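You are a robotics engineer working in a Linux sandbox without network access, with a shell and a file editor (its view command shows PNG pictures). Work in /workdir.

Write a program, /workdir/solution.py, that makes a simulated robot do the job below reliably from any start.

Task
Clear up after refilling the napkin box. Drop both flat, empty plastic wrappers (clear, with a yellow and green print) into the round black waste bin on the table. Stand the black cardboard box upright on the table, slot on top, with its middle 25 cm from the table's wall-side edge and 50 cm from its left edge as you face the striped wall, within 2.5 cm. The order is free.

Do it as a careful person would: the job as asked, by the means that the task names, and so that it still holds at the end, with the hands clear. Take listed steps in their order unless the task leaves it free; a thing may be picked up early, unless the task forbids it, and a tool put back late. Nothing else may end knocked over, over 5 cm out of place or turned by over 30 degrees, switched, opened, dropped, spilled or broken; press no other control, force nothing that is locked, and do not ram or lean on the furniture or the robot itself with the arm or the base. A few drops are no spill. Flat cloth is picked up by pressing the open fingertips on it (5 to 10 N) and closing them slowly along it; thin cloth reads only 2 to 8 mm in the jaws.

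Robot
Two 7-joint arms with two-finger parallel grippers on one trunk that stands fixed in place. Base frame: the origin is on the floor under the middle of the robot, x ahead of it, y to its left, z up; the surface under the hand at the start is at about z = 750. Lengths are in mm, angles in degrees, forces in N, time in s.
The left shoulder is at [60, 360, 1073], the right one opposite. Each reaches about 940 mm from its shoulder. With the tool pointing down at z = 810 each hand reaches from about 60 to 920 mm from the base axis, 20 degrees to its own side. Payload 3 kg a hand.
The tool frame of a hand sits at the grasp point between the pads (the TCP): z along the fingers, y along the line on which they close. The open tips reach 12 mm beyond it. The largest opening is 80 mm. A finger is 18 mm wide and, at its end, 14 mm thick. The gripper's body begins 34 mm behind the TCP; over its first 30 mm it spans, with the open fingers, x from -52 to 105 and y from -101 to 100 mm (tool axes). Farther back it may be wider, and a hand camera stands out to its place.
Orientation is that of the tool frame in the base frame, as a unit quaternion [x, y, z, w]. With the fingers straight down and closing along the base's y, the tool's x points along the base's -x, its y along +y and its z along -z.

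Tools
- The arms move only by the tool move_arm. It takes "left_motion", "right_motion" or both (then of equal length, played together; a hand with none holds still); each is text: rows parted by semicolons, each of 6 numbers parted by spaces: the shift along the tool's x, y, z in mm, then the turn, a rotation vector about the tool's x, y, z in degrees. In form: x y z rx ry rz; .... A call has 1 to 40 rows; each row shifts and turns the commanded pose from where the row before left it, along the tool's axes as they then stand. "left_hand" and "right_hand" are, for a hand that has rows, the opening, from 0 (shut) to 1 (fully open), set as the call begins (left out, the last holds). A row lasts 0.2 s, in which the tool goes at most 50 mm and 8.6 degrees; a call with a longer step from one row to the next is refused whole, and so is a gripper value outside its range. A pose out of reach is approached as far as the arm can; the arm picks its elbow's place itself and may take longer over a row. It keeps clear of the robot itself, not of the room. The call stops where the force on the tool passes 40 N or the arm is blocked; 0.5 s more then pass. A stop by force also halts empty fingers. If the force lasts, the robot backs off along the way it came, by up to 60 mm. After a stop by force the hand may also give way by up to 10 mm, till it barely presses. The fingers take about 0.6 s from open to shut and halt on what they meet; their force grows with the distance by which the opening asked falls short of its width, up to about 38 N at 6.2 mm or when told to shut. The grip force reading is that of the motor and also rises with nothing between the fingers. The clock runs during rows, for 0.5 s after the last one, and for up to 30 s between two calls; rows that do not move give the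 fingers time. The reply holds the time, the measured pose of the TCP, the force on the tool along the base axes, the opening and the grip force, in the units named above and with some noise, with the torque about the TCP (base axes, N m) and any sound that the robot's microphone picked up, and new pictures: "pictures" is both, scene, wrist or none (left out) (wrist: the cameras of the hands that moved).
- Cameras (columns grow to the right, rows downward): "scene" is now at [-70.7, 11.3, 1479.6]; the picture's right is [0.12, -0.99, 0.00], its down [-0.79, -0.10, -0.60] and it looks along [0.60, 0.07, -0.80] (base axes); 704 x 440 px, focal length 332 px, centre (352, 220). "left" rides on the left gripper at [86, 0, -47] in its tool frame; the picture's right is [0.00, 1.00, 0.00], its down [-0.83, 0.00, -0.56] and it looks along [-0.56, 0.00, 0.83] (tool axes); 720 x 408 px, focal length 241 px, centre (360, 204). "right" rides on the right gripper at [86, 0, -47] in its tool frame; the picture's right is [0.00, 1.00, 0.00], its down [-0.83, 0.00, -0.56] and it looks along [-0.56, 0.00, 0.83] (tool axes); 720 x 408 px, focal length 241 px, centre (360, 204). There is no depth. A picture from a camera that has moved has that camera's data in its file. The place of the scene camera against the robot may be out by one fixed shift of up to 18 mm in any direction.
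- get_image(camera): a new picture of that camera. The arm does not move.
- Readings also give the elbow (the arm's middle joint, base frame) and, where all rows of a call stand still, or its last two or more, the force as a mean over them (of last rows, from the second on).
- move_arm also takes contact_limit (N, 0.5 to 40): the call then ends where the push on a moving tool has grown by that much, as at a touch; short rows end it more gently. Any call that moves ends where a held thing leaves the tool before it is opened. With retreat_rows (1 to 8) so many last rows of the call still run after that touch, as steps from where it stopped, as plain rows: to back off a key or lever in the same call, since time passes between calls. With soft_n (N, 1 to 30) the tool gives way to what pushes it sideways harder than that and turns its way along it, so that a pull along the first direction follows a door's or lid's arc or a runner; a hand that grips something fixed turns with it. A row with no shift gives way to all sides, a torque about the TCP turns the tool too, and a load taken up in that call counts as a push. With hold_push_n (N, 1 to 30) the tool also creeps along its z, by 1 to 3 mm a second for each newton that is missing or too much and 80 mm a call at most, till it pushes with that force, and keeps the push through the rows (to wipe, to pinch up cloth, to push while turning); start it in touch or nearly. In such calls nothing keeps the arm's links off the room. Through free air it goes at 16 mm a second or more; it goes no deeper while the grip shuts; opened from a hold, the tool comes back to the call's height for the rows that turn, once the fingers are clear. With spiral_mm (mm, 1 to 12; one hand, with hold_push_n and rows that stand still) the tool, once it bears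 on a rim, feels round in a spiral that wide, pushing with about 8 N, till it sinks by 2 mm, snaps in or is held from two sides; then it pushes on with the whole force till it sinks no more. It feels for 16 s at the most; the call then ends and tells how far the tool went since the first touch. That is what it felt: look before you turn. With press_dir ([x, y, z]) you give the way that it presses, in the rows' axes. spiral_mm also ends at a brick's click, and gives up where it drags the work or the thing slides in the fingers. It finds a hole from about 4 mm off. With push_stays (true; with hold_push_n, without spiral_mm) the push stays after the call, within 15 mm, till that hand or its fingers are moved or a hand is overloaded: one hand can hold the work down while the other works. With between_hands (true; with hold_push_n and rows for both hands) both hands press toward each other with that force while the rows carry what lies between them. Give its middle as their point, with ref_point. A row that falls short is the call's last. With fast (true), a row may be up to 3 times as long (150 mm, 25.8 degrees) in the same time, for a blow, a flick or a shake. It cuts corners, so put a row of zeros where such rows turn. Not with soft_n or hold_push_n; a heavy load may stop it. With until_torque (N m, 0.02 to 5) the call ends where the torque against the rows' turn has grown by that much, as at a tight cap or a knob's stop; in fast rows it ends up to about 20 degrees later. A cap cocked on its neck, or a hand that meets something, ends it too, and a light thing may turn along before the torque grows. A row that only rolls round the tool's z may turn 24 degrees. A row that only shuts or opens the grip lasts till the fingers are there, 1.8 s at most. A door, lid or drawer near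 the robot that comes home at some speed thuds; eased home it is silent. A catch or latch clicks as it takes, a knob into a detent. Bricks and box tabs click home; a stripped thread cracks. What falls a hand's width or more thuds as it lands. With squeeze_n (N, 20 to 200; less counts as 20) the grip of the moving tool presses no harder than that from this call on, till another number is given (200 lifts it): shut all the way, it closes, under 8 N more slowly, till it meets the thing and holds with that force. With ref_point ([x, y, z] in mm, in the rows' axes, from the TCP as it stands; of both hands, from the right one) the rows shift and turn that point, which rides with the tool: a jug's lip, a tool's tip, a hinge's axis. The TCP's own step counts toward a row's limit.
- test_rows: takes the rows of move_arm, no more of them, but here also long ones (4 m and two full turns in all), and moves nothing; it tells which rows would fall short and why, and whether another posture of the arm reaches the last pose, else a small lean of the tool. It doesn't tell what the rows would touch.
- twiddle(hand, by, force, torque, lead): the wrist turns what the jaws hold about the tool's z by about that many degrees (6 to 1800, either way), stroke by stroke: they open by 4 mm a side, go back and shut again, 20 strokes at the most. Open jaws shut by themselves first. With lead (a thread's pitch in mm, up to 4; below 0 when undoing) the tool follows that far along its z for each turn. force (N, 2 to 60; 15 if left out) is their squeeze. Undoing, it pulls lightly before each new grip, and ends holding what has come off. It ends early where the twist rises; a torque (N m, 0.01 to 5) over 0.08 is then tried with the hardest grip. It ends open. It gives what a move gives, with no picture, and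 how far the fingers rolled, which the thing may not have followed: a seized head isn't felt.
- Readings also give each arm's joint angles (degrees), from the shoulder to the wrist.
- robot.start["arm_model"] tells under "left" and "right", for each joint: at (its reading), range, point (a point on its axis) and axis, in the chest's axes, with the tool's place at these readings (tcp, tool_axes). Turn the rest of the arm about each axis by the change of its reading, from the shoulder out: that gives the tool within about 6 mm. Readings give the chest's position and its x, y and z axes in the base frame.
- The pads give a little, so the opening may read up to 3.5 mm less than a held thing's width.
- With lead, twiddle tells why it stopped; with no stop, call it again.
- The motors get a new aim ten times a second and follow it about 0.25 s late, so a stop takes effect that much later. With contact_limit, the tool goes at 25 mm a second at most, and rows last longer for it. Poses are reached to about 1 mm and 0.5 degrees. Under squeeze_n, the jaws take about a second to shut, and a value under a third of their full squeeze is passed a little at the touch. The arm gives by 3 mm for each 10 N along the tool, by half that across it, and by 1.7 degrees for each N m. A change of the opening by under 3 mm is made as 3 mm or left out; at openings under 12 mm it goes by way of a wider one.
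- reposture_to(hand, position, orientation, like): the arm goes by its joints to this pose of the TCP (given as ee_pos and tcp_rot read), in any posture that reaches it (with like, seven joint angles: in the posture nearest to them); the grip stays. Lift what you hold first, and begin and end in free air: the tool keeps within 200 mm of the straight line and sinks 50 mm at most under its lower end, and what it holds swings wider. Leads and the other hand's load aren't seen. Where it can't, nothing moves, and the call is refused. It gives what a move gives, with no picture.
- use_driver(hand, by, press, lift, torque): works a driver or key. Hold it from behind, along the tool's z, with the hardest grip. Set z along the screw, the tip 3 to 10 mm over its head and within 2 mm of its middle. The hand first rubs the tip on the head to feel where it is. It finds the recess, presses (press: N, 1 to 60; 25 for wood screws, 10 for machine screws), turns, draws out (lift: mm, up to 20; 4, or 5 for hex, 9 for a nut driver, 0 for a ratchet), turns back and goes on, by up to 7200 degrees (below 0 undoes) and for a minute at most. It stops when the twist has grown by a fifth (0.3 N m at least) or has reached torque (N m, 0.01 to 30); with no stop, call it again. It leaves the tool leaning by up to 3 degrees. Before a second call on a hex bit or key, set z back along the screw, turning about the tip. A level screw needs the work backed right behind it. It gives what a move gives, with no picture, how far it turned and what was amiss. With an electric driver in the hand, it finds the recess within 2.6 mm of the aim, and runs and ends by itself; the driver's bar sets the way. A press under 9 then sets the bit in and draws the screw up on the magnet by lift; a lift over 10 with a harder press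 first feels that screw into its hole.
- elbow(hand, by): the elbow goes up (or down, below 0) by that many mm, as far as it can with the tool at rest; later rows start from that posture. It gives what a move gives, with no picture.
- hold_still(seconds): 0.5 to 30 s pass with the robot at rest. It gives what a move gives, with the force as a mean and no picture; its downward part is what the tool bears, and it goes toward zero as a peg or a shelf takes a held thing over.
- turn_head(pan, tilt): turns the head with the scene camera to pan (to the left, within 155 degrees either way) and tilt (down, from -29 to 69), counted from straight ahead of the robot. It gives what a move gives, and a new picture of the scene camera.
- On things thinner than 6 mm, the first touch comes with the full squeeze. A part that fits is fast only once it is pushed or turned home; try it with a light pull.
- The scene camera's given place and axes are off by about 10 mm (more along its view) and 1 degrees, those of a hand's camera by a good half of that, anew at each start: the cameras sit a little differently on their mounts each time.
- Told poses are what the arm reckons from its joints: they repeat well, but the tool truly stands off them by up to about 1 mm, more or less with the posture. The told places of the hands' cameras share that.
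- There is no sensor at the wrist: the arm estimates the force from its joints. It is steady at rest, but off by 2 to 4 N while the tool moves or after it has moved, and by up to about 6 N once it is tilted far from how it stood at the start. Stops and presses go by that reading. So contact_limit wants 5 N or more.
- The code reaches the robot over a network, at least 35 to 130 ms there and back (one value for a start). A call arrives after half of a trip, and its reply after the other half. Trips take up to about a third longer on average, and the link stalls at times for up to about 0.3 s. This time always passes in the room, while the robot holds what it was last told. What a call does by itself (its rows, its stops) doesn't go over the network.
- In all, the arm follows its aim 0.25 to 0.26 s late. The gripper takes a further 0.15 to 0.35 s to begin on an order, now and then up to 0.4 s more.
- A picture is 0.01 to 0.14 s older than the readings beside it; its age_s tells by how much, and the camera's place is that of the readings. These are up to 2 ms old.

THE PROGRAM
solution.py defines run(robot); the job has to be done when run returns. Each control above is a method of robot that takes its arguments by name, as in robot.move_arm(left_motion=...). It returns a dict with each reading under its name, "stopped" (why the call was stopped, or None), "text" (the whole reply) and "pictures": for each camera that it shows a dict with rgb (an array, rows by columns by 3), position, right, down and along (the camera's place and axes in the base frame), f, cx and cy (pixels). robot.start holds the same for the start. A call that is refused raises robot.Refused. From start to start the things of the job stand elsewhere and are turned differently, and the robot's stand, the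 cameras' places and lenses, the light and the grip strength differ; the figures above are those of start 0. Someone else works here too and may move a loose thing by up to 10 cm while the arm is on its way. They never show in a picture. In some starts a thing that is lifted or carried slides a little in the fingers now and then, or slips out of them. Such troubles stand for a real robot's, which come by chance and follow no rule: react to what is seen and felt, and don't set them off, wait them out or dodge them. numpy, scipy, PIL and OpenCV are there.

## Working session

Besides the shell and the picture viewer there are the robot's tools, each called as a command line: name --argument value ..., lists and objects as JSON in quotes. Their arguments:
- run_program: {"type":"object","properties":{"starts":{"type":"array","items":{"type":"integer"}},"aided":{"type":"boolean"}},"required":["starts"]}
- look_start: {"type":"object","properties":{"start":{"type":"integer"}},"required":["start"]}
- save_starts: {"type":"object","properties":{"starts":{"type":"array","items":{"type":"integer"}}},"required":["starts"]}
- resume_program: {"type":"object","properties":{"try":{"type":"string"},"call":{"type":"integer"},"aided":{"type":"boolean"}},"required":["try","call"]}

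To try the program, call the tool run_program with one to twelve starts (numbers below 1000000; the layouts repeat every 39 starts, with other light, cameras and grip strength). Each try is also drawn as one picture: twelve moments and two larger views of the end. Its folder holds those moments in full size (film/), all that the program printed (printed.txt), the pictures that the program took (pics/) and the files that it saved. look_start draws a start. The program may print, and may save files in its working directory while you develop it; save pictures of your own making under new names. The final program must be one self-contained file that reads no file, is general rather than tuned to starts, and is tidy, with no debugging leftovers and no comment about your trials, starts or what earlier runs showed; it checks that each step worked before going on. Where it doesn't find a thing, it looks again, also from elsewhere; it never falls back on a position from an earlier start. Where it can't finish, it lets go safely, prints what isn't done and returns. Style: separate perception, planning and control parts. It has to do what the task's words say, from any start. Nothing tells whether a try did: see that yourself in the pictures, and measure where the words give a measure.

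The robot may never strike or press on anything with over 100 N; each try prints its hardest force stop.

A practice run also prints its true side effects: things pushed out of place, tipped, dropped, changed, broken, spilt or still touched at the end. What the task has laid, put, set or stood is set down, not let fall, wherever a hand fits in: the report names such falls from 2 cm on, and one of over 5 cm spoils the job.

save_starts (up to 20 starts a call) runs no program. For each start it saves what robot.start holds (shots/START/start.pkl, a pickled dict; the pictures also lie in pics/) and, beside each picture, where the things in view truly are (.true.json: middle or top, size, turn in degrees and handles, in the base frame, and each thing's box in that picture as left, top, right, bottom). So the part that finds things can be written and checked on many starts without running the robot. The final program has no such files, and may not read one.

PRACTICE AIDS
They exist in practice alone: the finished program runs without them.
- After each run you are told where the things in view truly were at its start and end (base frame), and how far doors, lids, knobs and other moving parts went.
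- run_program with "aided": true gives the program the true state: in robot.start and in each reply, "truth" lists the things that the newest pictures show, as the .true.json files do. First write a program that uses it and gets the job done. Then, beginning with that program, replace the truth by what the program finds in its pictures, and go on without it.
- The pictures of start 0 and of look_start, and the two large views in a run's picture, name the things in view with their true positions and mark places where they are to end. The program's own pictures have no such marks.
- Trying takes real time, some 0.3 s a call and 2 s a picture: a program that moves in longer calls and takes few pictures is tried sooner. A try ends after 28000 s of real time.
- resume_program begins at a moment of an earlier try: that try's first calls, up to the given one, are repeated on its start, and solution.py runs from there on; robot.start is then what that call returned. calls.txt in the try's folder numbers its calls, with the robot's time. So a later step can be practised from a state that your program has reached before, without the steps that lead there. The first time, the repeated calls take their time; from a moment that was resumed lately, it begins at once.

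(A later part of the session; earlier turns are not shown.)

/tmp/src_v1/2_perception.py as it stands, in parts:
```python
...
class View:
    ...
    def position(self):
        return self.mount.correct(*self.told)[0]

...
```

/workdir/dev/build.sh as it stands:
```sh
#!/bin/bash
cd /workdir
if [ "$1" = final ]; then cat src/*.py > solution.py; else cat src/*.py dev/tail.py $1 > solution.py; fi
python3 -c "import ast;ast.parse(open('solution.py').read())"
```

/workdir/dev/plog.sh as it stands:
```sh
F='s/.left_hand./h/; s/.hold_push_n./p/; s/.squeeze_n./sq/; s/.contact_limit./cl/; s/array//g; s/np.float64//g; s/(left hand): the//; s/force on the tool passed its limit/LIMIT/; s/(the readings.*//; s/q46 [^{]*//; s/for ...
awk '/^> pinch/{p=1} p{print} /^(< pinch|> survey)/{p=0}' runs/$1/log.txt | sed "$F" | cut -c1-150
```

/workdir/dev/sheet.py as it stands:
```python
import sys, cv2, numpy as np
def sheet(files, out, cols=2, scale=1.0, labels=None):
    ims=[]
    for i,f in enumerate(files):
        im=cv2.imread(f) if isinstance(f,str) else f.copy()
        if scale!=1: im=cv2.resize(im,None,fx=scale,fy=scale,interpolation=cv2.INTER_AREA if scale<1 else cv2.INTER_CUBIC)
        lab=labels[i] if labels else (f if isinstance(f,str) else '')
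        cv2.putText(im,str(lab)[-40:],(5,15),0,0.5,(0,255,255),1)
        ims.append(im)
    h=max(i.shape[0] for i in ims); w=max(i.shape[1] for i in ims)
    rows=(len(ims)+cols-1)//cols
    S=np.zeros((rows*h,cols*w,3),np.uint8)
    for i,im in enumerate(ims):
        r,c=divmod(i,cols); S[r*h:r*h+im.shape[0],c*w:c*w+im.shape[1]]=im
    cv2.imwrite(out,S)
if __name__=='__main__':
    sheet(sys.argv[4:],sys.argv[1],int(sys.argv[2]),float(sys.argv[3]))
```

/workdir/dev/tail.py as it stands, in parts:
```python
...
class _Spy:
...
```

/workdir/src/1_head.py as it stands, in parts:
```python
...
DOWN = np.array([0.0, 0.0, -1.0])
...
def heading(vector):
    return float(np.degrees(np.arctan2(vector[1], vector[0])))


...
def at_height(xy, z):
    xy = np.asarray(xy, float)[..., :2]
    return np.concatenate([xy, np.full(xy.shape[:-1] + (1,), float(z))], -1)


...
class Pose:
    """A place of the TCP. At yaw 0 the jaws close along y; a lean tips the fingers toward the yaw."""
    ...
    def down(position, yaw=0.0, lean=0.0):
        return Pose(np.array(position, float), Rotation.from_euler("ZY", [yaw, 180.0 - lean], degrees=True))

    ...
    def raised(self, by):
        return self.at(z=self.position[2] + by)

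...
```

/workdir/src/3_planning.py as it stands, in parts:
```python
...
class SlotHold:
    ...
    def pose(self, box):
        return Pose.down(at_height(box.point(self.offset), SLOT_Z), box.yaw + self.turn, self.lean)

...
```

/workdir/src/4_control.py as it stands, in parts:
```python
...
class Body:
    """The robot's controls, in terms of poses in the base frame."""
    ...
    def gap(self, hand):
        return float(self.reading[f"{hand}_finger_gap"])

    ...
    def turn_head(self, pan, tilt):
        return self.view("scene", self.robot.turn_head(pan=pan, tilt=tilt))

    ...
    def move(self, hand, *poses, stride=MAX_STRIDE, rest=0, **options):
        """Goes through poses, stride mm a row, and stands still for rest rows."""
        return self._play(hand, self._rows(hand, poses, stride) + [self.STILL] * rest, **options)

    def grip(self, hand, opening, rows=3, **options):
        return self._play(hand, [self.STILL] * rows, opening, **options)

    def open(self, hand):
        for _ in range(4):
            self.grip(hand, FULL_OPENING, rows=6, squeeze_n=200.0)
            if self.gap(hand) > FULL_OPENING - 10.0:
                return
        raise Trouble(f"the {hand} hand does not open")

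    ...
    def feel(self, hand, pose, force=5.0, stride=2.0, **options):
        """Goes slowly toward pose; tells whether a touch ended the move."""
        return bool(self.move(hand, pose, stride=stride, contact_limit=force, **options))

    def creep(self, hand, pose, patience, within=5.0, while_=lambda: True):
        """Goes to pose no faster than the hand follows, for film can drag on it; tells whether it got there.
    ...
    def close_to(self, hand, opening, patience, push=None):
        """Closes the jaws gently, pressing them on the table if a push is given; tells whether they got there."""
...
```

```bash
cd /workdir && ls runs | sed 's/_.*//' | uniq -c | tr '\n' ' '; ls runs/038_start115; sed -n '33,38p' runs/038_start115/calls.txt | cut -c1-300; cat dev/res.py; cat exp/base.py; cat exp/e12.py
```

```text
      1 003       6 004       6 005       1 006       1 007       1 008       8 009       1 010       1 011       1 012       1 013       7 014       4 015      12 016       6 017       1 018       1 019       1 020       1 021       1 022       1 023       4 024       1 025       1 026       1 027      12 028       1 029       1 030       1 031       8 032       1 033       1 034       1 035      12 036       4 037      12 038 calls.txt
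film
film.png
log.txt
pics
printed.txt
solution.py
33 63.6 s move_arm
34 64.8 s move_arm
35 67.2 s move_arm
36 69.1 s move_arm
37 70.7 s move_arm
38 73.9 s move_arm
import json,glob,sys,re
rows=[]
for pat in sys.argv[1:]:
  for f in sorted(glob.glob(f'runs/{pat}*/result.json')):
    for r in json.load(open(f)):
        r['run']=f.split('/')[1]; rows.append(r)
def short(s):
    if not s: return ''
    for k,v in (('blocked','BLK'),('left the tool','LEFT'),('changed by','cl'),('limit','40N')):
        if k in s: return v
    return s[-30:]
if __name__=='__main__':
  for r in sorted(rows,key=lambda r:(r['used']>0,r['w'],r.get('var',''),r['opening'])):
    g=lambda k,f:r[k][f] if k in r else 0
    stops=[k+':'+short(v['stop']) for k,v in r.items() if isinstance(v,dict) and v['stop'] and k!='feel']
    print(r['run'][9:],'w%d u%d'%(r['w'],r['used']),'ln %3d'%r['lean'],'op',r['opening'],'p',r['push'],r.get('var',''),'|',
      'cl %.1f/%.0f'%(g('close0','sim'),g('close0','real')),'g',g('close0','gap'),'up',[r[k]['d'][2] for k in('up0','up1','up2') if k in r],'%.0f'%sum(g(k,'real') for k in('up0','up1','up2')),
      'fast %.0f/%.0f'%(r['fast']['d'][2],r['fast']['real']) if 'fast' in r else '','side %.0f'%g('side','real'),'g',g('side','gap'),'' if r.get('ok') else 'BAD',*stops)

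import random as _random, json as _json
def _setup(robot):
    robot=_Spy(robot); b=Body(robot)
    T={t['name']:t for t in robot.start['truth']}
    top=np.array(T['table']['top'][:2])
    rng=_random.Random(int(abs(robot.start['left_ee_pos'][0])*1000+robot.start['pictures']['scene']['rgb'].sum()))
    L=Layout(); L.table=Table(top+[270,630],0.0)
    L.bin=np.array(T['waste bin']['centre'][:2]) if 'waste bin' in T else None
    if 'slotted cardboard box' in T: L.box=Box(np.array(T['slotted cardboard box']['centre'][:2]),0.0)
    return robot,b,T,top,rng,L
def _trial(b,p,opening,push,rec,close=None):
    def timed(tag,f):
        t=_time.time(); t0=b.reading['t']; z0=b.pose('left').position; st=f(); r=b.reading
        rec[tag]=dict(real=round(_time.time()-t,1),sim=round(r['t']-t0,1),stop=st,gap=b.gap('left'),F=r['left_ft_force'],d=np.round(b.pose('left').position-z0,1).tolist(),z=r['left_ee_pos'][2])
        return st
    b.travel('left',p.raised(150),opening=opening,squeeze_n=200)
    timed('free',lambda:b.move('left',p.raised(50),stride=10))
    timed('near',lambda:b.move('left',p.raised(26),stride=12))
    timed('feel',lambda:b.move('left',p.raised(-8),stride=2,contact_limit=5.0))
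    press={"hold_push_n": push, "press_dir": b.pose('left').rotation.inv().apply(DOWN).tolist()}
    timed('press',lambda:b.grip('left',None,**press))
    if close: close(timed,press)
    else:
        for k in range(3):
            timed('close%d'%k,lambda:b.grip('left',0.0,rows=8,squeeze_n=20.0,**press))
            if b.gap('left')<4: break
    for k,rise in enumerate((8.0,12.0,20.0)):
        timed('up%d'%k,lambda:b.move('left',b.pose('left').raised(rise),stride=rise/4,contact_limit=18.0))
    ok=b.pose('left').position[2]>790 and b.gap('left')<4
    if ok:
        timed('fast',lambda:b.move('left',b.pose('left').raised(144),stride=36))
        ok=not rec['fast']['stop']
    if ok:
        h=b.pose('left'); timed('side',lambda:b.move('left',h.at(h.position[:2]+[0,60]),h,stride=30))
        ok=not rec['side']['stop']
    rec['ok']=bool(ok); rec['tcp']=b.pose('left').position.tolist(); rec['true']=[_truth.get(rec['name'])]
    if ok and not rec['used']: b.view('scene'); b.view('right')
    if ok: b.move('left',p.raised(25),stride=30)
    for k in range(3):
        timed('open%d'%k,lambda:b.grip('left',70,rows=4,squeeze_n=200))
        if b.gap('left')>60: break
    for k in range(6):
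        if b.pose('left').position[2]>880: break
        b.move('left',b.pose('left').raised(20 if not ok and k<3 else 130),stride=5 if not ok and k<3 else 30)
    return b.pose('left').position[2]>880
def _end(b,robot):
    b.move('left',b.pose('left').at(z=1150)); robot.turn_head(pan=-140.0,tilt=-20.0)

import random as _random, json as _json
def _setup(robot):
    robot=_Spy(robot); b=Body(robot)
    T={t['name']:t for t in robot.start['truth']}
    top=np.array(T['table']['top'][:2])
    rng=_random.Random(int(abs(robot.start['left_ee_pos'][0])*1000+robot.start['pictures']['scene']['rgb'].sum()))
    L=Layout(); L.table=Table(top+[270,630],0.0)
    L.bin=np.array(T['waste bin']['centre'][:2]) if 'waste bin' in T else None
    if 'slotted cardboard box' in T: L.box=Box(np.array(T['slotted cardboard box']['centre'][:2]),0.0)
    return robot,b,T,top,rng,L
def _trial(b,p,opening,push,rec,close=None):
    def timed(tag,f):
        t=_time.time(); t0=b.reading['t']; z0=b.pose('left').position; st=f(); r=b.reading
        rec[tag]=dict(real=round(_time.time()-t,1),sim=round(r['t']-t0,1),stop=st,gap=b.gap('left'),F=r['left_ft_force'],d=np.round(b.pose('left').position-z0,1).tolist(),z=r['left_ee_pos'][2])
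        return st
    b.travel('left',p.raised(150),opening=opening,squeeze_n=200)
    timed('free',lambda:b.move('left',p.raised(50),stride=10))
    timed('near',lambda:b.move('left',p.raised(26),stride=12))
    timed('feel',lambda:b.move('left',p.raised(-8),stride=2,contact_limit=5.0))
    press={"hold_push_n": push, "press_dir": b.pose('left').rotation.inv().apply(DOWN).tolist()}
    timed('press',lambda:b.grip('left',None,**press))
    if close: close(timed,press)
    else:
        for k in range(3):
            timed('close%d'%k,lambda:b.grip('left',0.0,rows=8,squeeze_n=20.0,**press))
            if b.gap('left')<4: break
    for k,rise in enumerate((8.0,12.0,20.0)):
        timed('up%d'%k,lambda:b.move('left',b.pose('left').raised(rise),stride=rise/4,contact_limit=18.0))
    ok=b.pose('left').position[2]>790 and b.gap('left')<4
    if ok:
        timed('fast',lambda:b.move('left',b.pose('left').raised(144),stride=36))
        ok=not rec['fast']['stop']
    if ok:
        h=b.pose('left'); timed('side',lambda:b.move('left',h.at(h.position[:2]+[0,60]),h,stride=30))
        ok=not rec['side']['stop']
    rec['ok']=bool(ok); rec['tcp']=b.pose('left').position.tolist(); rec['true']=[_truth.get(rec['name'])]
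    if ok and not rec['used']: b.view('scene'); b.view('right')
    if ok: b.move('left',p.raised(25),stride=30)
    for k in range(3):
        timed('open%d'%k,lambda:b.grip('left',70,rows=4,squeeze_n=200))
        if b.gap('left')>60: break
    for k in range(6):
        if b.pose('left').position[2]>880: break
        b.move('left',b.pose('left').raised(20 if not ok and k<3 else 130),stride=5 if not ok and k<3 else 30)
    return b.pose('left').position[2]>880
def _end(b,robot):
    b.move('left',b.pose('left').at(z=1150)); robot.turn_head(pan=-140.0,tilt=-20.0)

def run(robot):
    robot,b,T,top,rng,L=_setup(robot)
    home=[top+[-109,370],top+[-339,359]]; out=[]; names=['36-napkin pack wrapper','spare 12-napkin pack wrapper']
    try:
      for w in (0,1):
        c=home[w]
        for _ in range(500):
            side=1 if w else rng.choice([1,-1])
            off=np.array([side*rng.uniform(58,74),rng.uniform(-10,10)]); yaw=rng.uniform(-4,4); lean=rng.choice([0,-8,-16])
            p=Pose.down(at_height(c+off,762),yaw,lean)
            if strain('left',p,nearest=305)<5 and clearance(column(p),L)>20: break
        else: continue
        g1=24; rise=4
        rec=dict(w=w,name=names[w],used=0,off=off.round(1).tolist(),yaw=round(yaw,1),lean=lean,opening=rng.choice([66,80]),push=4.5,var=f'edge{off[0]:.0f}')
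        out.append(rec)
        def close(timed,press):
            timed('close0',lambda:b.grip('left',g1,rows=3,squeeze_n=20.0,**press))
            b.view('left')
            timed('rise',lambda:b.move('left',b.pose('left').raised(rise),stride=2))
            for k in (1,2):
                timed('close%d'%k,lambda:b.grip('left',0.0,rows=2,squeeze_n=20.0))
                if b.gap('left')<4: break
        free=_trial(b,p,rec['opening'],rec['push'],rec,close)
        _json.dump(out,open('result.json','w'))
        if not free: break
      _end(b,robot)
    except Trouble as e: print(e)
    _json.dump(out,open('result.json','w'))
```

```bash
cd /workdir && ls runs/038_start115/pics runs/038_start115/film | head -60; python3 dev/res.py 028 032 036 | cut -c1-150 | grep ' w1 u0'
```

```text
runs/038_start115/film:
00_0s.png
01_14s.png
02_32s.png
03_54s.png
04_71s.png
05_90s.png
06_103s.png
07_124s.png
08_147s.png
09_176s.png
10_196s.png
11_229s.png

runs/038_start115/pics:
000_left.json
000_left.png
000_right.json
000_right.png
000_scene.json
000_scene.png
001_scene.json
001_scene.png
005_left.json
005_left.png
007_left.json
007_left.png
010_left.json
010_left.png
012_left.json
012_left.png
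013_right.json
013_right.png
016_left.json
016_left.png
018_left.json
018_left.png
022_left.json
022_left.png
031_left.json
031_left.png
034_left.json
034_left.png
035_right.json
035_right.png
037_left.json
037_left.png
071_left.json
071_left.png
074_left.json
074_left.png
075_right.json
075_right.png
077_left.json
077_left.png
080_left.json
080_left.png
097_right.json
097_right.png
101_right.json
1004 w1 u0 ln -30 op 30 p {'real': 9.2, 'sim': 1.1, 'stop': None, 'gap': 29.8, 'F': [0.5, 2.4, 6.8], 'd': [0.3, 0.1, -0.2], 'z': 766.0}  | cl 3.4/41 g
1006 w1 u0 ln -30 op 30 p {'real': 9.8, 'sim': 1.2, 'stop': None, 'gap': 30.1, 'F': [-0.1, -1.9, 3.0], 'd': [0.5, 0.1, -0.1], 'z': 766.4}  | cl 2.6/33
1007 w1 u0 ln -30 op 30 p {'real': 6.4, 'sim': 1.2, 'stop': None, 'gap': 29.5, 'F': [2.5, 0.4, 2.6], 'd': [-0.8, -0.2, -0.2], 'z': 766.5}  | cl 3.2/31
1002 w1 u0 ln -30 op 42 p {'real': 6.4, 'sim': 1.2, 'stop': None, 'gap': 41.8, 'F': [0.4, 1.4, 2.6], 'd': [-0.1, 0.0, 0.0], 'z': 766.5}  | cl 3.5/11 g
1003 w1 u0 ln -30 op 42 p {'real': 6.5, 'sim': 1.2, 'stop': None, 'gap': 42.2, 'F': [-1.1, -1.1, 8.8], 'd': [0.3, -0.1, -0.1], 'z': 766.0}  | cl 4.4/2
1005 w1 u0 ln -30 op 42 p {'real': 5.9, 'sim': 1.2, 'stop': None, 'gap': 42.0, 'F': [-1.2, -0.2, 1.8], 'd': [0.0, -0.1, 0.1], 'z': 766.2}  | cl 7.0/37
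1010 w1 u0 ln -30 op 56 p {'real': 5.9, 'sim': 1.1, 'stop': None, 'gap': 55.6, 'F': [-1.6, -1.0, 3.8], 'd': [0.2, 0.0, -0.1], 'z': 766.0}  | cl 4.5/26
1001 w1 u0 ln -30 op 70 p {'real': 6.6, 'sim': 1.2, 'stop': None, 'gap': 69.9, 'F': [-1.4, -0.7, 5.8], 'd': [0.4, 0.1, -0.3], 'z': 766.1}  | cl 5.1/33
1000 w1 u0 ln -30 op 80 p {'real': 9.3, 'sim': 1.2, 'stop': None, 'gap': 80.0, 'F': [-0.1, -0.4, 2.1], 'd': [-0.5, 0.0, -0.1], 'z': 765.7}  | cl 4.2/4
1008 w1 u0 ln -30 op 80 p {'real': 6.3, 'sim': 1.3, 'stop': None, 'gap': 80.0, 'F': [2.0, -0.1, 9.2], 'd': [-0.1, -0.1, -0.2], 'z': 766.3}  | cl 5.6/4
1009 w1 u0 ln   0 op 80 p {'real': 6.6, 'sim': 1.2, 'stop': None, 'gap': 79.7, 'F': [-0.6, 0.6, 1.7], 'd': [0.1, -0.1, -0.1], 'z': 763.7}  | cl 4.2/34
1011 w1 u0 ln -30 op 80 p {'real': 14.7, 'sim': 1.2, 'stop': None, 'gap': 79.7, 'F': [-1.8, 0.5, 6.3], 'd': [-0.5, -0.1, -0.2], 'z': 766.0}  | cl 6.2/
1024 w1 u0 ln -16 op 66 p 4.5 edge61 | cl 2.8/19 g 22.4 up [7.5, 12.2, 19.9] 15 fast 144/4 side 5 g 1.7 
1028 w1 u0 ln  -8 op 80 p 4.5 edge61 | cl 3.8/22 g 22.4 up [0.2, 0.4, 0.4] 29  side 0 g 0 BAD up2:BLK
1022 w1 u0 ln  -8 op 80 p 4.5 edge64 | cl 3.1/14 g 22.4 up [8.4, 11.5, 20.8] 13 fast 144/4 side 6 g 1.9 
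1029 w1 u0 ln -16 op 66 p 4.5 edge66 | cl 2.4/9 g 23.4 up [7.8, 12.3, 19.5] 15 fast 144/6 side 9 g 1.8 
1021 w1 u0 ln -16 op 80 p 4.5 edge66 | cl 3.6/24 g 22.4 up [7.6, 12.1, 20.0] 17 fast 144/4 side 8 g 1.8 
1026 w1 u0 ln   0 op 80 p 4.5 edge66 | cl 4.4/17 g 22.6 up [8.1, 11.5, 20.3] 31 fast 144/10 side 9 g 1.8 
1030 w1 u0 ln   0 op 80 p 4.5 edge67 | cl 3.2/17 g 23.0 up [8.0, 11.8, 20.2] 20 fast 143/6 side 8 g 1.9 
1027 w1 u0 ln  -8 op 66 p 4.5 edge69 | cl 3.5/15 g 23.1 up [7.4, 11.9, 20.6] 16 fast 144/5 side 6 g 1.8 
1020 w1 u0 ln   0 op 80 p 4.5 edge69 | cl 2.6/11 g 24.1 up [8.1, 12.6, 19.8] 14 fast 144/4 side 6 g 2.0 
1023 w1 u0 ln -16 op 80 p 4.5 edge72 | cl 3.6/13 g 23.0 up [7.6, 11.8, 19.8] 14 fast 145/4 side 5 g 1.9 
1031 w1 u0 ln  -8 op 66 p 4.5 edge73 | cl 2.6/9 g 23.7 up [8.5, 12.1, 20.1] 13 fast 144/5 side 6 g 1.8 
1025 w1 u0 ln -16 op 66 p 4.5 edge74 | cl 2.9/14 g 22.4 up [8.0, 11.1, 19.9] 12 fast 145/4 side 6 g 1.8 
1014 w1 u0 ln -24 op 66 p 5.0 g12r3 | cl 3.1/24 g 11.2 up [7.4, 12.2, 19.5] 16 fast 144/7 side 5 g 1.8 
1018 w1 u0 ln -24 op 66 p 4.0 g12r3 | cl 3.6/16 g 11.5 up [7.8, 11.8, 20.0] 18 fast 144/8 side 6 g 1.9 
1019 w1 u0 ln -24 op 66 p 5.0 g12r3 | cl 3.5/24 g 12.0 up [7.5, 12.4, 19.2] 15 fast 144/7 side 6 g 1.6 
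1016 w1 u0 ln -16 op 66 p 4.0 g20r3 | cl 3.7/24 g 19.4 up [8.0, 12.2, 19.2] 15 fast 144/5 side 6 g 1.9 
1015 w1 u0 ln -24 op 66 p 5.0 g20r8 | cl 2.6/19 g 19.2 up [8.2, 12.3, 19.7] 16 fast 144/7 side 5 g 1.8 
1012 w1 u0 ln -24 op 80 p 4.0 g30r3 | cl 3.7/17 g 29.6 up [7.8, 11.8, 20.4] 17 fast 143/8 side 5 g 1.9 
1017 w1 u0 ln -30 op 66 p 5.0 g30r8 | cl 2.6/21 g 40.3 up [1.9, 2.1, 1.7] 30  side 0 g 0 BAD rise:LEFT up1:LEFT up2:cl
1013 w1 u0 ln  -8 op 80 p 5.0 g30r8 | cl 4.1/31 g 29.0 up [8.2, 11.9, 20.5] 17 fast 144/5 side 6 g 1.6 
```

```bash
cd /workdir && python3 dev/sheet.py view/a.png 2 1.3 runs/038_start115/pics/037_left.png runs/038_start115/pics/080_left.png runs/038_start115/pics/101_right.png runs/038_start115/film/04_71s.png
```

```text
(no output)
```

View /workdir/view/a.png

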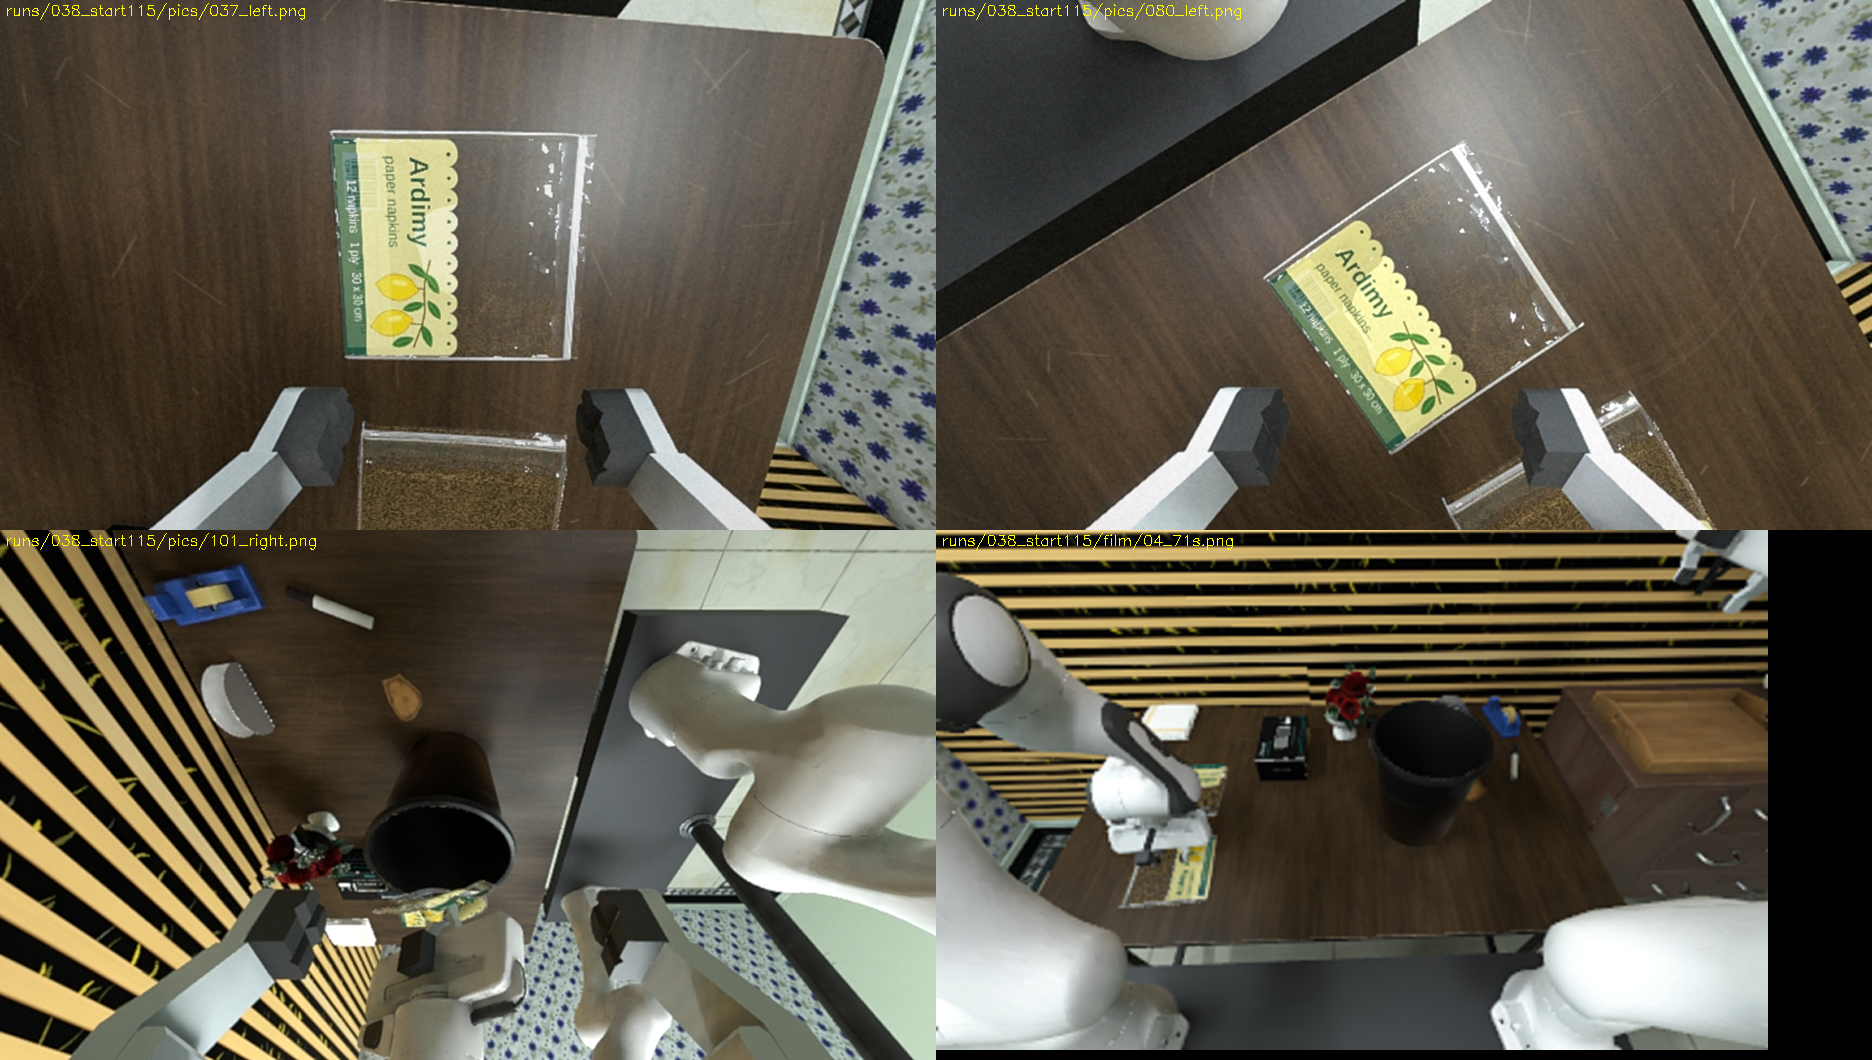

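```bash
cd /workdir && cat > exp/e14.py <<'EOF'

import random as _random, os as _os
def _close(b,push,opening,squeeze=20.0,rows=3):
    t=_time.time(); t0=b.reading['t']
    press={"hold_push_n": push, "press_dir": b.pose('left').rotation.inv().apply(DOWN).tolist()} if push else {}
    st=b.grip('left',opening,rows=rows,squeeze_n=squeeze,**press)
    print('p',push,'to',opening,'sq',squeeze,'-> gap',b.gap('left'),'sim %.1f real %.0f'%(b.reading['t']-t0,_time.time()-t),b.pose('left').position,b.reading['left_ft_force'],(st or '')[:60])
def run(robot):
    robot=_Spy(robot); b=Body(robot); rng=_random.Random(_os.urandom(8))
    _close(b,round(rng.uniform(4.2,4.8),2),round(rng.uniform(24,28),1))
    robot.turn_head(pan=-140.0,tilt=-20.0)
EOF
dev/build.sh exp/e14.py
```

```text
(no output)
```

resume_program --try "038_start115" --call 34

```text
start 115: the program ran to its end; ended at 70 s after 2 calls; force stops 0; side effects: spare wrapper is still touched; picture: runs/039_start115/film.png
truly, at the start (base frame, mm): spare 12-napkin pack wrapper middle [361.0, 379.0, 753.0]; waste bin middle [499.0, -183.0, 883.0], turned -30.0 degrees; 36-napkin pack wrapper middle [591.0, 390.0, 759.0]; slotted cardboard box middle [348.0, 139.0, 791.0], turned 0.0 degrees; table top [700.0, 20.0, 750.0], turned -90.0 degrees
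truly, at the end (base frame, mm): spare 12-napkin pack wrapper middle [362.0, 379.0, 753.0]; waste bin middle [499.0, -183.0, 883.0], turned -30.0 degrees; 36-napkin pack wrapper middle [591.0, 390.0, 759.0]; slotted cardboard box middle [719.0, 149.0, 791.0], turned 0.0 degrees; table top [700.0, 20.0, 750.0], turned -90.0 degrees; box end flap middle [628.0, 150.0, 792.0], turned to -0.0 degrees (shut 0.0, open 90.0)
truly, parts that move: box end flap turns from 0 (shut) to 90 (open) degrees: 0 at the start, 0 to 0 on the way, -0 at the end
p 4.23 to 24.3 sq 20.0 -> gap 49.1 sim 2.4 real 13 [385.3 384.4 765.9] [-1.2, -2.9, 6.0]
```

resume_program --try "038_start115" --call 34

```text
start 115: the program ran to its end; ended at 70 s after 2 calls; force stops 0; side effects: spare wrapper is still touched; picture: runs/040_start115/film.png
truly, at the start (base frame, mm): spare 12-napkin pack wrapper middle [361.0, 379.0, 753.0]; waste bin middle [499.0, -183.0, 883.0], turned -30.0 degrees; 36-napkin pack wrapper middle [591.0, 390.0, 759.0]; slotted cardboard box middle [348.0, 139.0, 791.0], turned 0.0 degrees; table top [700.0, 20.0, 750.0], turned -90.0 degrees
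truly, at the end (base frame, mm): spare 12-napkin pack wrapper middle [362.0, 379.0, 753.0]; waste bin middle [499.0, -183.0, 883.0], turned -30.0 degrees; 36-napkin pack wrapper middle [591.0, 390.0, 759.0]; slotted cardboard box middle [719.0, 149.0, 791.0], turned 0.0 degrees; table top [700.0, 20.0, 750.0], turned -90.0 degrees; box end flap middle [628.0, 150.0, 792.0], turned to -0.0 degrees (shut 0.0, open 90.0)
truly, parts that move: box end flap turns from 0 (shut) to 90 (open) degrees: -0 at the start, -0 to -0 on the way, -0 at the end
p 4.54 to 26.1 sq 20.0 -> gap 51.0 sim 2.4 real 10 [385.3 384.4 765.9] [-1.4, -0.4, 4.2]
```

resume_program --try "038_start115" --call 33

```text
start 115: the program ran to its end; ended at 69 s after 2 calls; force stops 0; side effects: spare wrapper is still touched; picture: runs/041_start115/film.png
truly, at the start (base frame, mm): spare 12-napkin pack wrapper middle [361.0, 379.0, 753.0]; waste bin middle [499.0, -183.0, 883.0], turned -30.0 degrees; 36-napkin pack wrapper middle [591.0, 390.0, 759.0]; slotted cardboard box middle [348.0, 139.0, 791.0], turned 0.0 degrees; table top [700.0, 20.0, 750.0], turned -90.0 degrees
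truly, at the end (base frame, mm): spare 12-napkin pack wrapper middle [362.0, 379.0, 755.0]; waste bin middle [499.0, -183.0, 883.0], turned -30.0 degrees; 36-napkin pack wrapper middle [591.0, 390.0, 759.0]; slotted cardboard box middle [719.0, 149.0, 791.0], turned 0.0 degrees; table top [700.0, 20.0, 750.0], turned -90.0 degrees; box end flap middle [628.0, 150.0, 792.0], turned to -0.0 degrees (shut 0.0, open 90.0)
truly, parts that move: box end flap turns from 0 (shut) to 90 (open) degrees: 0 at the start, 0 to 0 on the way, -0 at the end
p 4.71 to 25.3 sq 20.0 -> gap 44.0 sim 2.8 real 11 [385.5 384.2 765.9] [-0.2, -4.8, 5.7]
```

```bash
cd /workdir && cat > exp/probe.py <<'EOF'

import random as _random, os as _os, json as _json
SPARE='spare 12-napkin pack wrapper'
def _true(robot,name=SPARE):
    rep=robot.get_image(camera='left')
    for t in rep['truth']:
        if t['name']==name: return t
def _probe(b,robot,off,yaw,lean,opening=64.0,to=40.0,push=4.5,name=SPARE,squeeze=20.0):
    t=_true(robot,name); c=np.array(t['centre'][:2])
    p=Pose.down(at_height(c+off,762),yaw,lean)
    b.move('left',p.raised(40),stride=15,opening=opening,squeeze_n=200)
    b.move('left',p.raised(14),stride=8)
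    b.feel('left',p.raised(-8))
    press={"hold_push_n": push, "press_dir": b.pose('left').rotation.inv().apply(DOWN).tolist()}
    b.grip('left',None,**press)
    at=b.pose('left').position-at_height(c,0)
    t1=_time.time(); t0=b.reading['t']
    st=b.grip('left',to,rows=2,squeeze_n=squeeze,**press)
    rec=dict(off=at.round(1).tolist(),yaw=yaw,lean=lean,op=opening,to=to,push=push,gap=b.gap('left'),sim=round(b.reading['t']-t0,1),real=round(_time.time()-t1),c=t['centre'],size=t.get('size'))
    t2=_true(robot,name); rec['c2']=t2['centre']; rec['size2']=t2.get('size'); rec['stop']=(st or '')[-40:]
    for k in range(6):
        b.grip('left',opening,rows=2,squeeze_n=200)
        if b.gap('left')>opening-3: break
    rec['opens']=k+1
    b.pace=3.0; n=robot.n
    ok=b.creep('left',p.raised(45),patience=8); rec['ups']=robot.n-n
    with open('probes.json','a') as f: f.write(_json.dumps(rec)+'\n')
    return ok
EOF
cat > exp/e15.py <<'EOF'
def run(robot):
    robot=_Spy(robot); b=Body(robot)
    r=b.pose('left').rotation; z=r.apply([0,0,1.]); y=r.apply([0,1.,0])
    yaw=round(heading(y)-90,1); lean=round(-np.degrees(np.arccos(-z[2])),1); print(yaw,lean)
    for off in [(24,5),(24,5),(24,5),(24,11),(24,-1),(24,17),(24,-7),(30,5),(18,5),(12,5),(36,5),(24,5)]:
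        if not _probe(b,robot,np.array(off,float),yaw,lean): break
EOF
cat > dev/probes.py <<'EOF'
import json,sys,glob
for pat in sys.argv[1:]:
  for f in sorted(glob.glob(f'runs/{pat}*/probes.json')):
    print(f.split('/')[1])
    for l in open(f):
        r=json.loads(l)
        print(' ',r['off'],'y%.0f l%.0f op%.0f>%.0f p%.1f'%(r['yaw'],r['lean'],r['op'],r['to'],r['push']),'gap',r['gap'],'sim',r['sim'],'real',r['real'],[int(v) for v in r['c']],'z2',int(r['c2'][2]),'o%d u%d'%(r['opens'],r['ups']),r['stop'],'STALL' if r['gap']>r['to']+2.5 else '')
EOF
dev/build.sh "exp/probe.py exp/e15.py"
```

```text
(no output)
```

resume_program --try "038_start115" --call 31 --aided true

```text
start 115: the program ran to its end; ended at 285 s after 139 calls; force stops 2, the hardest at 55 N; side effects: none; picture: runs/042_start115/film.png
truly, at the start (base frame, mm): spare 12-napkin pack wrapper middle [361.0, 379.0, 753.0]; waste bin middle [499.0, -183.0, 883.0], turned -30.0 degrees; 36-napkin pack wrapper middle [591.0, 390.0, 759.0]; slotted cardboard box middle [348.0, 139.0, 791.0], turned 0.0 degrees; table top [700.0, 20.0, 750.0], turned -90.0 degrees
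truly, at the end (base frame, mm): spare 12-napkin pack wrapper middle [371.0, 369.0, 755.0]; waste bin middle [499.0, -183.0, 883.0], turned -30.0 degrees; 36-napkin pack wrapper middle [591.0, 390.0, 759.0]; slotted cardboard box middle [719.0, 149.0, 791.0], turned 0.0 degrees; table top [700.0, 20.0, 750.0], turned -90.0 degrees; box end flap middle [628.0, 150.0, 792.0], turned to -0.0 degrees (shut 0.0, open 90.0)
truly, parts that move: box end flap turns from 0 (shut) to 90 (open) degrees: 0 at the start, 0 to 0 on the way, -0 at the end
4.0 -24.3
```

```bash
cd /workdir && python3 dev/probes.py 042; head -c 600 runs/042*/probes.json
```

```text
042_start115
  [24.4, 5.0, 766.2] y4 l-24 op64>40 p4.5 gap 38.6 sim 3.4 real 25 [361, 379, 753] z2 755 o1 u11 e commanded pose is now the measured one 
  [33.2, 4.3, 771.5] y4 l-24 op64>40 p4.5 gap 41.0 sim 4.8 real 29 [362, 378, 755] z2 755 o1 u6  
  [35.9, 4.6, 766.9] y4 l-24 op64>40 p4.5 gap 59.4 sim 1.0 real 6 [362, 378, 755] z2 755 o1 u5 e commanded pose is now the measured one STALL
  [24.1, 11.1, 766.0] y4 l-24 op64>40 p4.5 gap 40.5 sim 4.1 real 23 [363, 378, 755] z2 755 o1 u3  
  [32.8, 0.0, 765.7] y4 l-24 op64>40 p4.5 gap 55.1 sim 1.8 real 11 [363, 378, 754] z2 754 o1 u4  STALL
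  [25.0, 16.1, 765.7] y4 l-24 op64>40 p4.5 gap 39.4 sim 2.6 real 15 [364, 378, 754] z2 754 o1 u2 e commanded pose is now the measured one 
  [24.1, -7.0, 766.0] y4 l-24 op64>40 p4.5 gap 38.9 sim 1.8 real 9 [366, 380, 753] z2 756 o1 u2  
  [31.0, 5.5, 765.9] y4 l-24 op64>40 p4.5 gap 38.3 sim 2.1 real 11 [367, 377, 755] z2 756 o1 u2  
  [17.6, 5.1, 765.8] y4 l-24 op64>40 p4.5 gap 38.9 sim 2.0 real 5 [369, 374, 754] z2 756 o1 u2  
  [12.7, 5.3, 765.8] y4 l-24 op64>40 p4.5 gap 39.7 sim 2.1 real 7 [370, 372, 755] z2 756 o1 u2  
  [36.6, 5.1, 765.9] y4 l-24 op64>40 p4.5 gap 39.4 sim 2.2 real 8 [370, 372, 755] z2 757 o1 u2  
  [24.3, 5.1, 765.9] y4 l-24 op64>40 p4.5 gap 38.6 sim 2.6 real 10 [371, 371, 754] z2 756 o1 u2  
{"off": [24.4, 5.0, 766.2], "yaw": 4.0, "lean": -24.3, "op": 64.0, "to": 40.0, "push": 4.5, "gap": 38.6, "sim": 3.4, "real": 25, "c": [361.0, 379.0, 753.0], "size": null, "c2": [362.0, 378.0, 755.0], "size2": null, "stop": "e commanded pose is now the measured one", "opens": 1, "ups": 11}
{"off": [33.2, 4.3, 771.5], "yaw": 4.0, "lean": -24.3, "op": 64.0, "to": 40.0, "push": 4.5, "gap": 41.0, "sim": 4.8, "real": 29, "c": [362.0, 378.0, 755.0], "size": null, "c2": [362.0, 378.0, 755.0], "size2": null, "stop": "", "opens": 1, "ups": 6}
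{"off": [35.9, 4.6, 766.9], "yaw": 4.0, "lean": -24.3, "op": 
```

```bash
cd /workdir && cat > exp/e16.py <<'EOF'
import random as _random, os as _os
def _close(b,push,opening,squeeze=20.0,rows=1,**kw):
    t=_time.time(); t0=b.reading['t']
    press={"hold_push_n": push, "press_dir": b.pose('left').rotation.inv().apply(DOWN).tolist()} if push else {}
    st=b.grip('left',opening,rows=rows,squeeze_n=squeeze,**press,**kw)
    r=b.reading
    print('p',push,'to',opening,'-> gap',b.gap('left'),'G',r['left_grasp_force'],'%.1f/%.0f'%(r['t']-t0,_time.time()-t),b.pose('left').position,r['left_ft_force'],(st or '')[17:90])
def run(robot):
    robot=_Spy(robot); b=Body(robot); rng=_random.Random(_os.urandom(8))
    for g in (60,56,52,48,44,40,36,32): _close(b,4.5,g)
EOF
dev/build.sh exp/e16.py
```

```text
(no output)
```

resume_program --try "038_start115" --call 34

```text
start 115: the program ran to its end; ended at 73 s after 8 calls; force stops 0; side effects: spare wrapper is still touched; picture: runs/043_start115/film.png
truly, at the start (base frame, mm): spare 12-napkin pack wrapper middle [361.0, 379.0, 753.0]; waste bin middle [499.0, -183.0, 883.0], turned -30.0 degrees; 36-napkin pack wrapper middle [591.0, 390.0, 759.0]; slotted cardboard box middle [348.0, 139.0, 791.0], turned 0.0 degrees; table top [700.0, 20.0, 750.0], turned -90.0 degrees
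truly, at the end (base frame, mm): spare 12-napkin pack wrapper middle [362.0, 379.0, 753.0]; waste bin middle [499.0, -183.0, 883.0], turned -30.0 degrees; 36-napkin pack wrapper middle [591.0, 390.0, 759.0]; slotted cardboard box middle [719.0, 149.0, 791.0], turned 0.0 degrees; table top [700.0, 20.0, 750.0], turned -90.0 degrees; box end flap middle [628.0, 150.0, 792.0], turned to -0.0 degrees (shut 0.0, open 90.0)
truly, parts that move: box end flap turns from 0 (shut) to 90 (open) degrees: -0 at the start, -0 to -0 on the way, -0 at the end
p 4.5 to 60 -> gap 59.1 G 0.8 1.1/6 [385.9 384.2 765.9] [-2.0, -1.0, 3.8] 
p 4.5 to 56 -> gap 55.1 G 0.1 1.0/7 [385.3 384.2 765.9] [-1.5, -1.0, 4.5] 
p 4.5 to 52 -> gap 52.9 G 5.3 1.0/5 [385.4 384.3 765.9] [-1.6, -1.1, 4.5] 
p 4.5 to 48 -> gap 50.5 G 10.3 1.1/7 [385.5 384.3 765.9] [-1.6, -0.8, 4.8] 
p 4.5 to 44 -> gap 48.3 G 14.1 1.0/9 [385.5 384.3 765.9] [-1.5, -0.6, 4.8] 
p 4.5 to 40 -> gap 46.7 G 15.0 0.7/5 [385.5 384.3 765.9] [-1.5, -0.5, 4.6] 
p 4.5 to 36 -> gap 45.1 G 15.6 0.8/5 [385.5 384.2 765.9] [-0.8, -6.7, 7.8] 
p 4.5 to 32 -> gap 44.0 G 15.2 1.4/8 [385.4 384.1 766. ] [0.3, -8.7, 8.4]
```

resume_program --try "038_start114" --call 34

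```text
start 114: the program ran to its end; ended at 73 s after 8 calls; force stops 0; side effects: spare wrapper is still touched; picture: runs/044_start114/film.png
truly, at the start (base frame, mm): spare 12-napkin pack wrapper middle [361.0, 429.0, 753.0]; waste bin middle [563.0, -226.0, 883.0], turned -126.0 degrees; 36-napkin pack wrapper middle [591.0, 440.0, 759.0]; slotted cardboard box middle [476.0, 102.0, 791.0], turned 0.0 degrees; table top [700.0, 70.0, 750.0], turned -90.0 degrees
truly, at the end (base frame, mm): spare 12-napkin pack wrapper middle [361.0, 430.0, 757.0]; waste bin middle [563.0, -226.0, 883.0], turned -126.0 degrees; 36-napkin pack wrapper middle [591.0, 440.0, 759.0]; slotted cardboard box middle [718.0, 200.0, 791.0], turned 0.0 degrees; table top [700.0, 70.0, 750.0], turned -90.0 degrees; box end flap middle [628.0, 201.0, 792.0], turned to -0.0 degrees (shut 0.0, open 90.0)
truly, parts that move: box end flap turns from 0 (shut) to 90 (open) degrees: 0 at the start, 0 to 0 on the way, -0 at the end
p 4.5 to 60 -> gap 59.1 G 0.3 1.1/5 [362.6 431.2 765.8] [-0.7, -1.0, 3.8] 
p 4.5 to 56 -> gap 54.1 G 0.4 1.9/8 [362.4 431.2 765.7] [2.3, -1.7, 6.2] 
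p 4.5 to 52 -> gap 51.1 G 0.2 1.0/5 [362.4 431.2 765.8] [0.0, 0.1, 3.4] 
p 4.5 to 48 -> gap 46.2 G 0.2 1.2/6 [362.6 431.2 765.8] [0.0, -0.2, 1.3] 
p 4.5 to 44 -> gap 43.5 G 0.4 1.2/7 [362.4 431.2 765.8] [0.7, 0.1, 3.2] 
p 4.5 to 40 -> gap 38.4 G 0.2 1.1/5 [362.3 431.2 765.8] [0.7, -0.3, 2.0] 
p 4.5 to 36 -> gap 35.5 G 0.5 1.2/5 [362.5 431.1 765.8] [0.1, -0.1, 2.5] 
p 4.5 to 32 -> gap 30.6 G 0.1 1.2/5 [362.3 431.1 765.8] [-0.6, -0.1, 2.5]
```

```bash
cd /workdir && bash dev/plog.sh 038_start114 | head -12
```

```text
> pinch
  31 t57.4 [361.5, 432.0, 832.2] F [-0.2, -1.3, 0.1] gap 64.0 {}  
> touch_down
  32 t59.2 [362.1, 431.0, 785.4] F [-0.9, -0.6, -1.2] gap 64.0 {}  
  33 t62.2 [362.6, 431.1, 765.8] F [0.0, 1.3, 1.6] gap 64.0 {cl: 5.0} stopped in row 12  touch
< touch_down  True
> close_to
  34 t63.4 [362.8, 431.2, 765.8] F [-1.4, -0.2, 0.9] gap 64.0 {p: 4.5}  
  35 t66.3 [362.5, 431.4, 765.7] F [-1.5, -1.8, 6.3] gap 25.7 {sq: 20.0, p: 4.5, h: 0.325}  
< close_to  True
  36 t67.5 [362.2, 431.3, 770.1] F [-0.6, -1.1, -2.7] gap 25.6 {cl: 15.0}  
> close_to
```

```bash
cd /workdir && F='s/.left_hand./h/; s/.hold_push_n./p/; s/.squeeze_n./sq/; s/.contact_limit./cl/; s/array//g; s/np.float64//g; s/(left hand): the//; s/force on the tool passed its limit/LIMIT/; s/(the readings.*//; s/q46 [^{]*//; s/force on the tool changed.*/touch/; s/; the commanded.*//; s/ left \[/ [/; s/cpu [0-9.]*//'
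show(){ echo "== $1"; awk -v a=$2 -v b=$3 '$1+0>=a && $1+0<=b' runs/$1/log.txt | sed "$F" | cut -c1-130; }
show 036_start1028 21 29; show 032_start1017 18 23; show 028_start1004 17 23; show 028_start1009 43 49; show 024_start103 32 37; show 024_start103 82 87
```

```text
== 036_start1028
  21 t37.0 [421.8, 486.4, 812.1] F [0.3, 2.1, 0.1] gap 80.1 {}  
  22 t38.2 [422.1, 485.5, 788.1] F [-0.9, 1.4, 0.9] gap 80.1 {}  
  23 t41.8 [422.6, 485.2, 764.8] F [0.7, 1.8, 0.6] gap 80.1 {cl: 5.0} stopped in row 15  touch
  24 t42.9 [423.1, 485.2, 764.7] F [0.1, 1.7, 5.1] gap 80.1 {p: 4.5}  
  25 t46.7 [423.3, 486.0, 764.5] F [-0.4, 1.5, 4.0] gap 22.4 {sq: 20.0, p: 4.5, h: 0.3}  
  26 get_image {'camera': 'left'}
  27 t48.6 [421.5, 485.4, 765.0] F [1.3, 1.8, -1.8] gap 22.3 {}  
  28 t49.9 [420.7, 485.2, 765.5] F [2.9, 5.8, -1.1] gap 19.6 {sq: 20.0, h: 0.0}  
  29 t51.4 [420.8, 485.1, 765.7] F [1.5, 3.6, -0.8] gap 16.3 {sq: 20.0, h: 0.0}  
== 032_start1017
  18 t37.5 [337.6, 466.4, 812.1] F [0.2, -0.1, 2.2] gap 65.9 {}  
  19 t38.6 [336.9, 467.0, 787.7] F [0.3, 0.7, 2.0] gap 65.9 {}  
  20 t41.7 [337.7, 466.3, 766.4] F [0.5, 1.0, 1.9] gap 65.9 {cl: 5.0} stopped in row 13  touch
  21 t42.9 [338.0, 466.4, 766.3] F [0.8, 1.1, 1.6] gap 65.9 {p: 5.0}  
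  22 t45.5 [337.7, 466.7, 766.4] F [-0.6, 5.1, 5.2] gap 40.3 {sq: 20.0, p: 5.0, h: 0.375}  
  23 t46.9 [334.5, 465.2, 769.1] F [1.7, 1.4, 0.1] gap 30.8 {} stopped in row 4  held thing left the tool
== 028_start1004
  17 t36.0 [403.9, 436.6, 787.6] F [0.8, 1.3, 0.0] gap 29.8 {}  
  18 t39.2 [403.6, 436.8, 766.2] F [1.9, 2.1, 1.6] gap 29.8 {cl: 5.0} stopped in row 13  touch
  19 t40.3 [403.9, 436.9, 766.0] F [0.5, 2.4, 6.8] gap 29.8 {p: 8.0}  
  20 t43.7 [404.1, 437.0, 766.0] F [1.4, 0.7, 8.3] gap 6.1 {sq: 20.0, p: 8.0, h: 0.0}  
  21 t45.9 [404.1, 437.0, 766.0] F [1.6, -0.4, 7.8] gap 6.1 {sq: 20.0, p: 8.0, h: 0.0}  
  22 t48.0 [404.1, 437.0, 766.0] F [1.7, -1.3, 8.1] gap 5.8 {sq: 20.0, p: 8.0, h: 0.0}  
  23 t49.4 [403.9, 436.9, 766.1] F [2.8, -0.8, 3.3] gap 5.8 {cl: 18.0}  
== 028_start1009
  43 t96.9 [395.0, 436.3, 912.1] F [-2.2, 1.4, 2.3] gap 55.6 {sq: 200, h: 0.7}  
  44 t99.7 [394.2, 437.5, 812.0] F [-1.1, 1.8, 1.1] gap 55.6 {}  
  45 t100.9 [394.7, 437.5, 788.3] F [-0.4, 0.4, 0.4] gap 55.6 {}  
  46 t104.3 [395.6, 437.3, 765.5] F [-1.7, 1.4, 3.3] gap 55.6 {cl: 5.0} stopped in row 14  touch
  47 t105.5 [395.8, 437.3, 765.5] F [-2.6, 2.4, 1.5] gap 55.6 {p: 8.0}  
  48 t109.5 [395.9, 435.0, 765.0] F [0.2, -6.7, 7.4] gap 2.6 {sq: 20.0, p: 8.0, h: 0.0}  
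  49 t110.8 [395.6, 435.0, 765.1] F [4.9, -3.0, 0.6] gap 2.6 {cl: 18.0}  
== 024_start103
  32 t59.6 [426.6, 476.4, 787.1] F [0.0, 0.5, 0.9] gap 55.9 {}  
  33 t63.0 [425.7, 475.6, 764.5] F [0.7, 0.5, 0.1] gap 55.9 {cl: 5.0} stopped in row 14  touch
  34 t64.2 [426.0, 475.6, 764.3] F [-1.1, -0.4, 4.1] gap 55.9 {p: 5.0}  
  35 t68.8 [425.8, 476.1, 764.4] F [0.8, 1.1, 4.0] gap 1.9 {sq: 20.0, p: 5.0, h: 0.0}  
  36 t70.1 [425.3, 475.9, 764.7] F [4.1, -0.5, 1.1] gap 1.9 {cl: 18.0}  
  37 t73.7 [425.3, 476.0, 764.6] F [0.6, 0.1, 1.2] gap 56.5 {sq: 200.0, h: 0.7}  
== 024_start103
  82 t151.1 [671.2, 492.1, 763.5] F [0.0, 0.0, 0.5] gap 56.0 {cl: 5.0} stopped in row 14  touch
  83 t152.4 [671.4, 492.1, 763.3] F [-0.8, -0.7, 7.2] gap 56.0 {p: 4.0}  
  84 t156.5 [670.6, 491.5, 763.6] F [1.5, -3.0, 6.4] gap 18.2 {sq: 20.0, p: 4.0, h: 0.0}  
  85 t158.6 [670.1, 491.2, 763.6] F [3.0, -5.2, 12.7] gap 16.0 {sq: 200.0, p: 4.0, h: 0.0}  
  86 t161.3 [668.9, 490.4, 763.5] F [2.9, -6.8, 11.4] gap 12.0 {sq: 200.0, p: 4.0, h: 0.0} stopped in row 8  arm was blocked
  87 t165.9 [668.9, 490.1, 763.6] F [1.0, -0.5, 1.2] gap 56.0 {sq: 200.0, h: 0.7}  
```

```bash
cd /workdir && cat > exp/e17.py <<'EOF'
def _steps(b,push,to,step=4.0,limit=4.0):
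    press={"hold_push_n": push, "press_dir": b.pose('left').rotation.inv().apply(DOWN).tolist()} if push else {}
    out=[]; g=b.gap('left'); ok=True
    while g>to+1:
        g=max(to,g-step); t=_time.time()
        st=b.grip('left',g,rows=1,squeeze_n=20.0,**press); G=b.reading['left_grasp_force']
        out.append('%.0f:%.1f/%.0f%s'%(b.gap('left'),G,_time.time()-t,'!' if st else ''))
        if G>limit: ok=False; break
    print(' '.join(out),'' if ok else 'JAM'); return ok
def _lift(b):
    out=[]
    for rise in (8,12,20,60):
        z=b.pose('left').position[2]; t=_time.time()
        st=b.move('left',b.pose('left').raised(rise),stride=min(5,rise/4),contact_limit=15.0)
        out.append('%.1f/%.0f%s'%(b.pose('left').position[2]-z,_time.time()-t,'!' if st else ''))
    print('lift',*out,'gap',b.gap('left'))
def run(robot):
    robot=_Spy(robot); b=Body(robot)
    if _steps(b,4.5,26):
        z=b.pose('left').position[2]
        b.feel('left',b.pose('left').raised(6.0),force=15.0); print('rose %.1f'%(b.pose('left').position[2]-z))
        _steps(b,None,14); b.close_to('left',0.0,3); _lift(b)
EOF
dev/build.sh exp/e17.py
```

```text
(no output)
```

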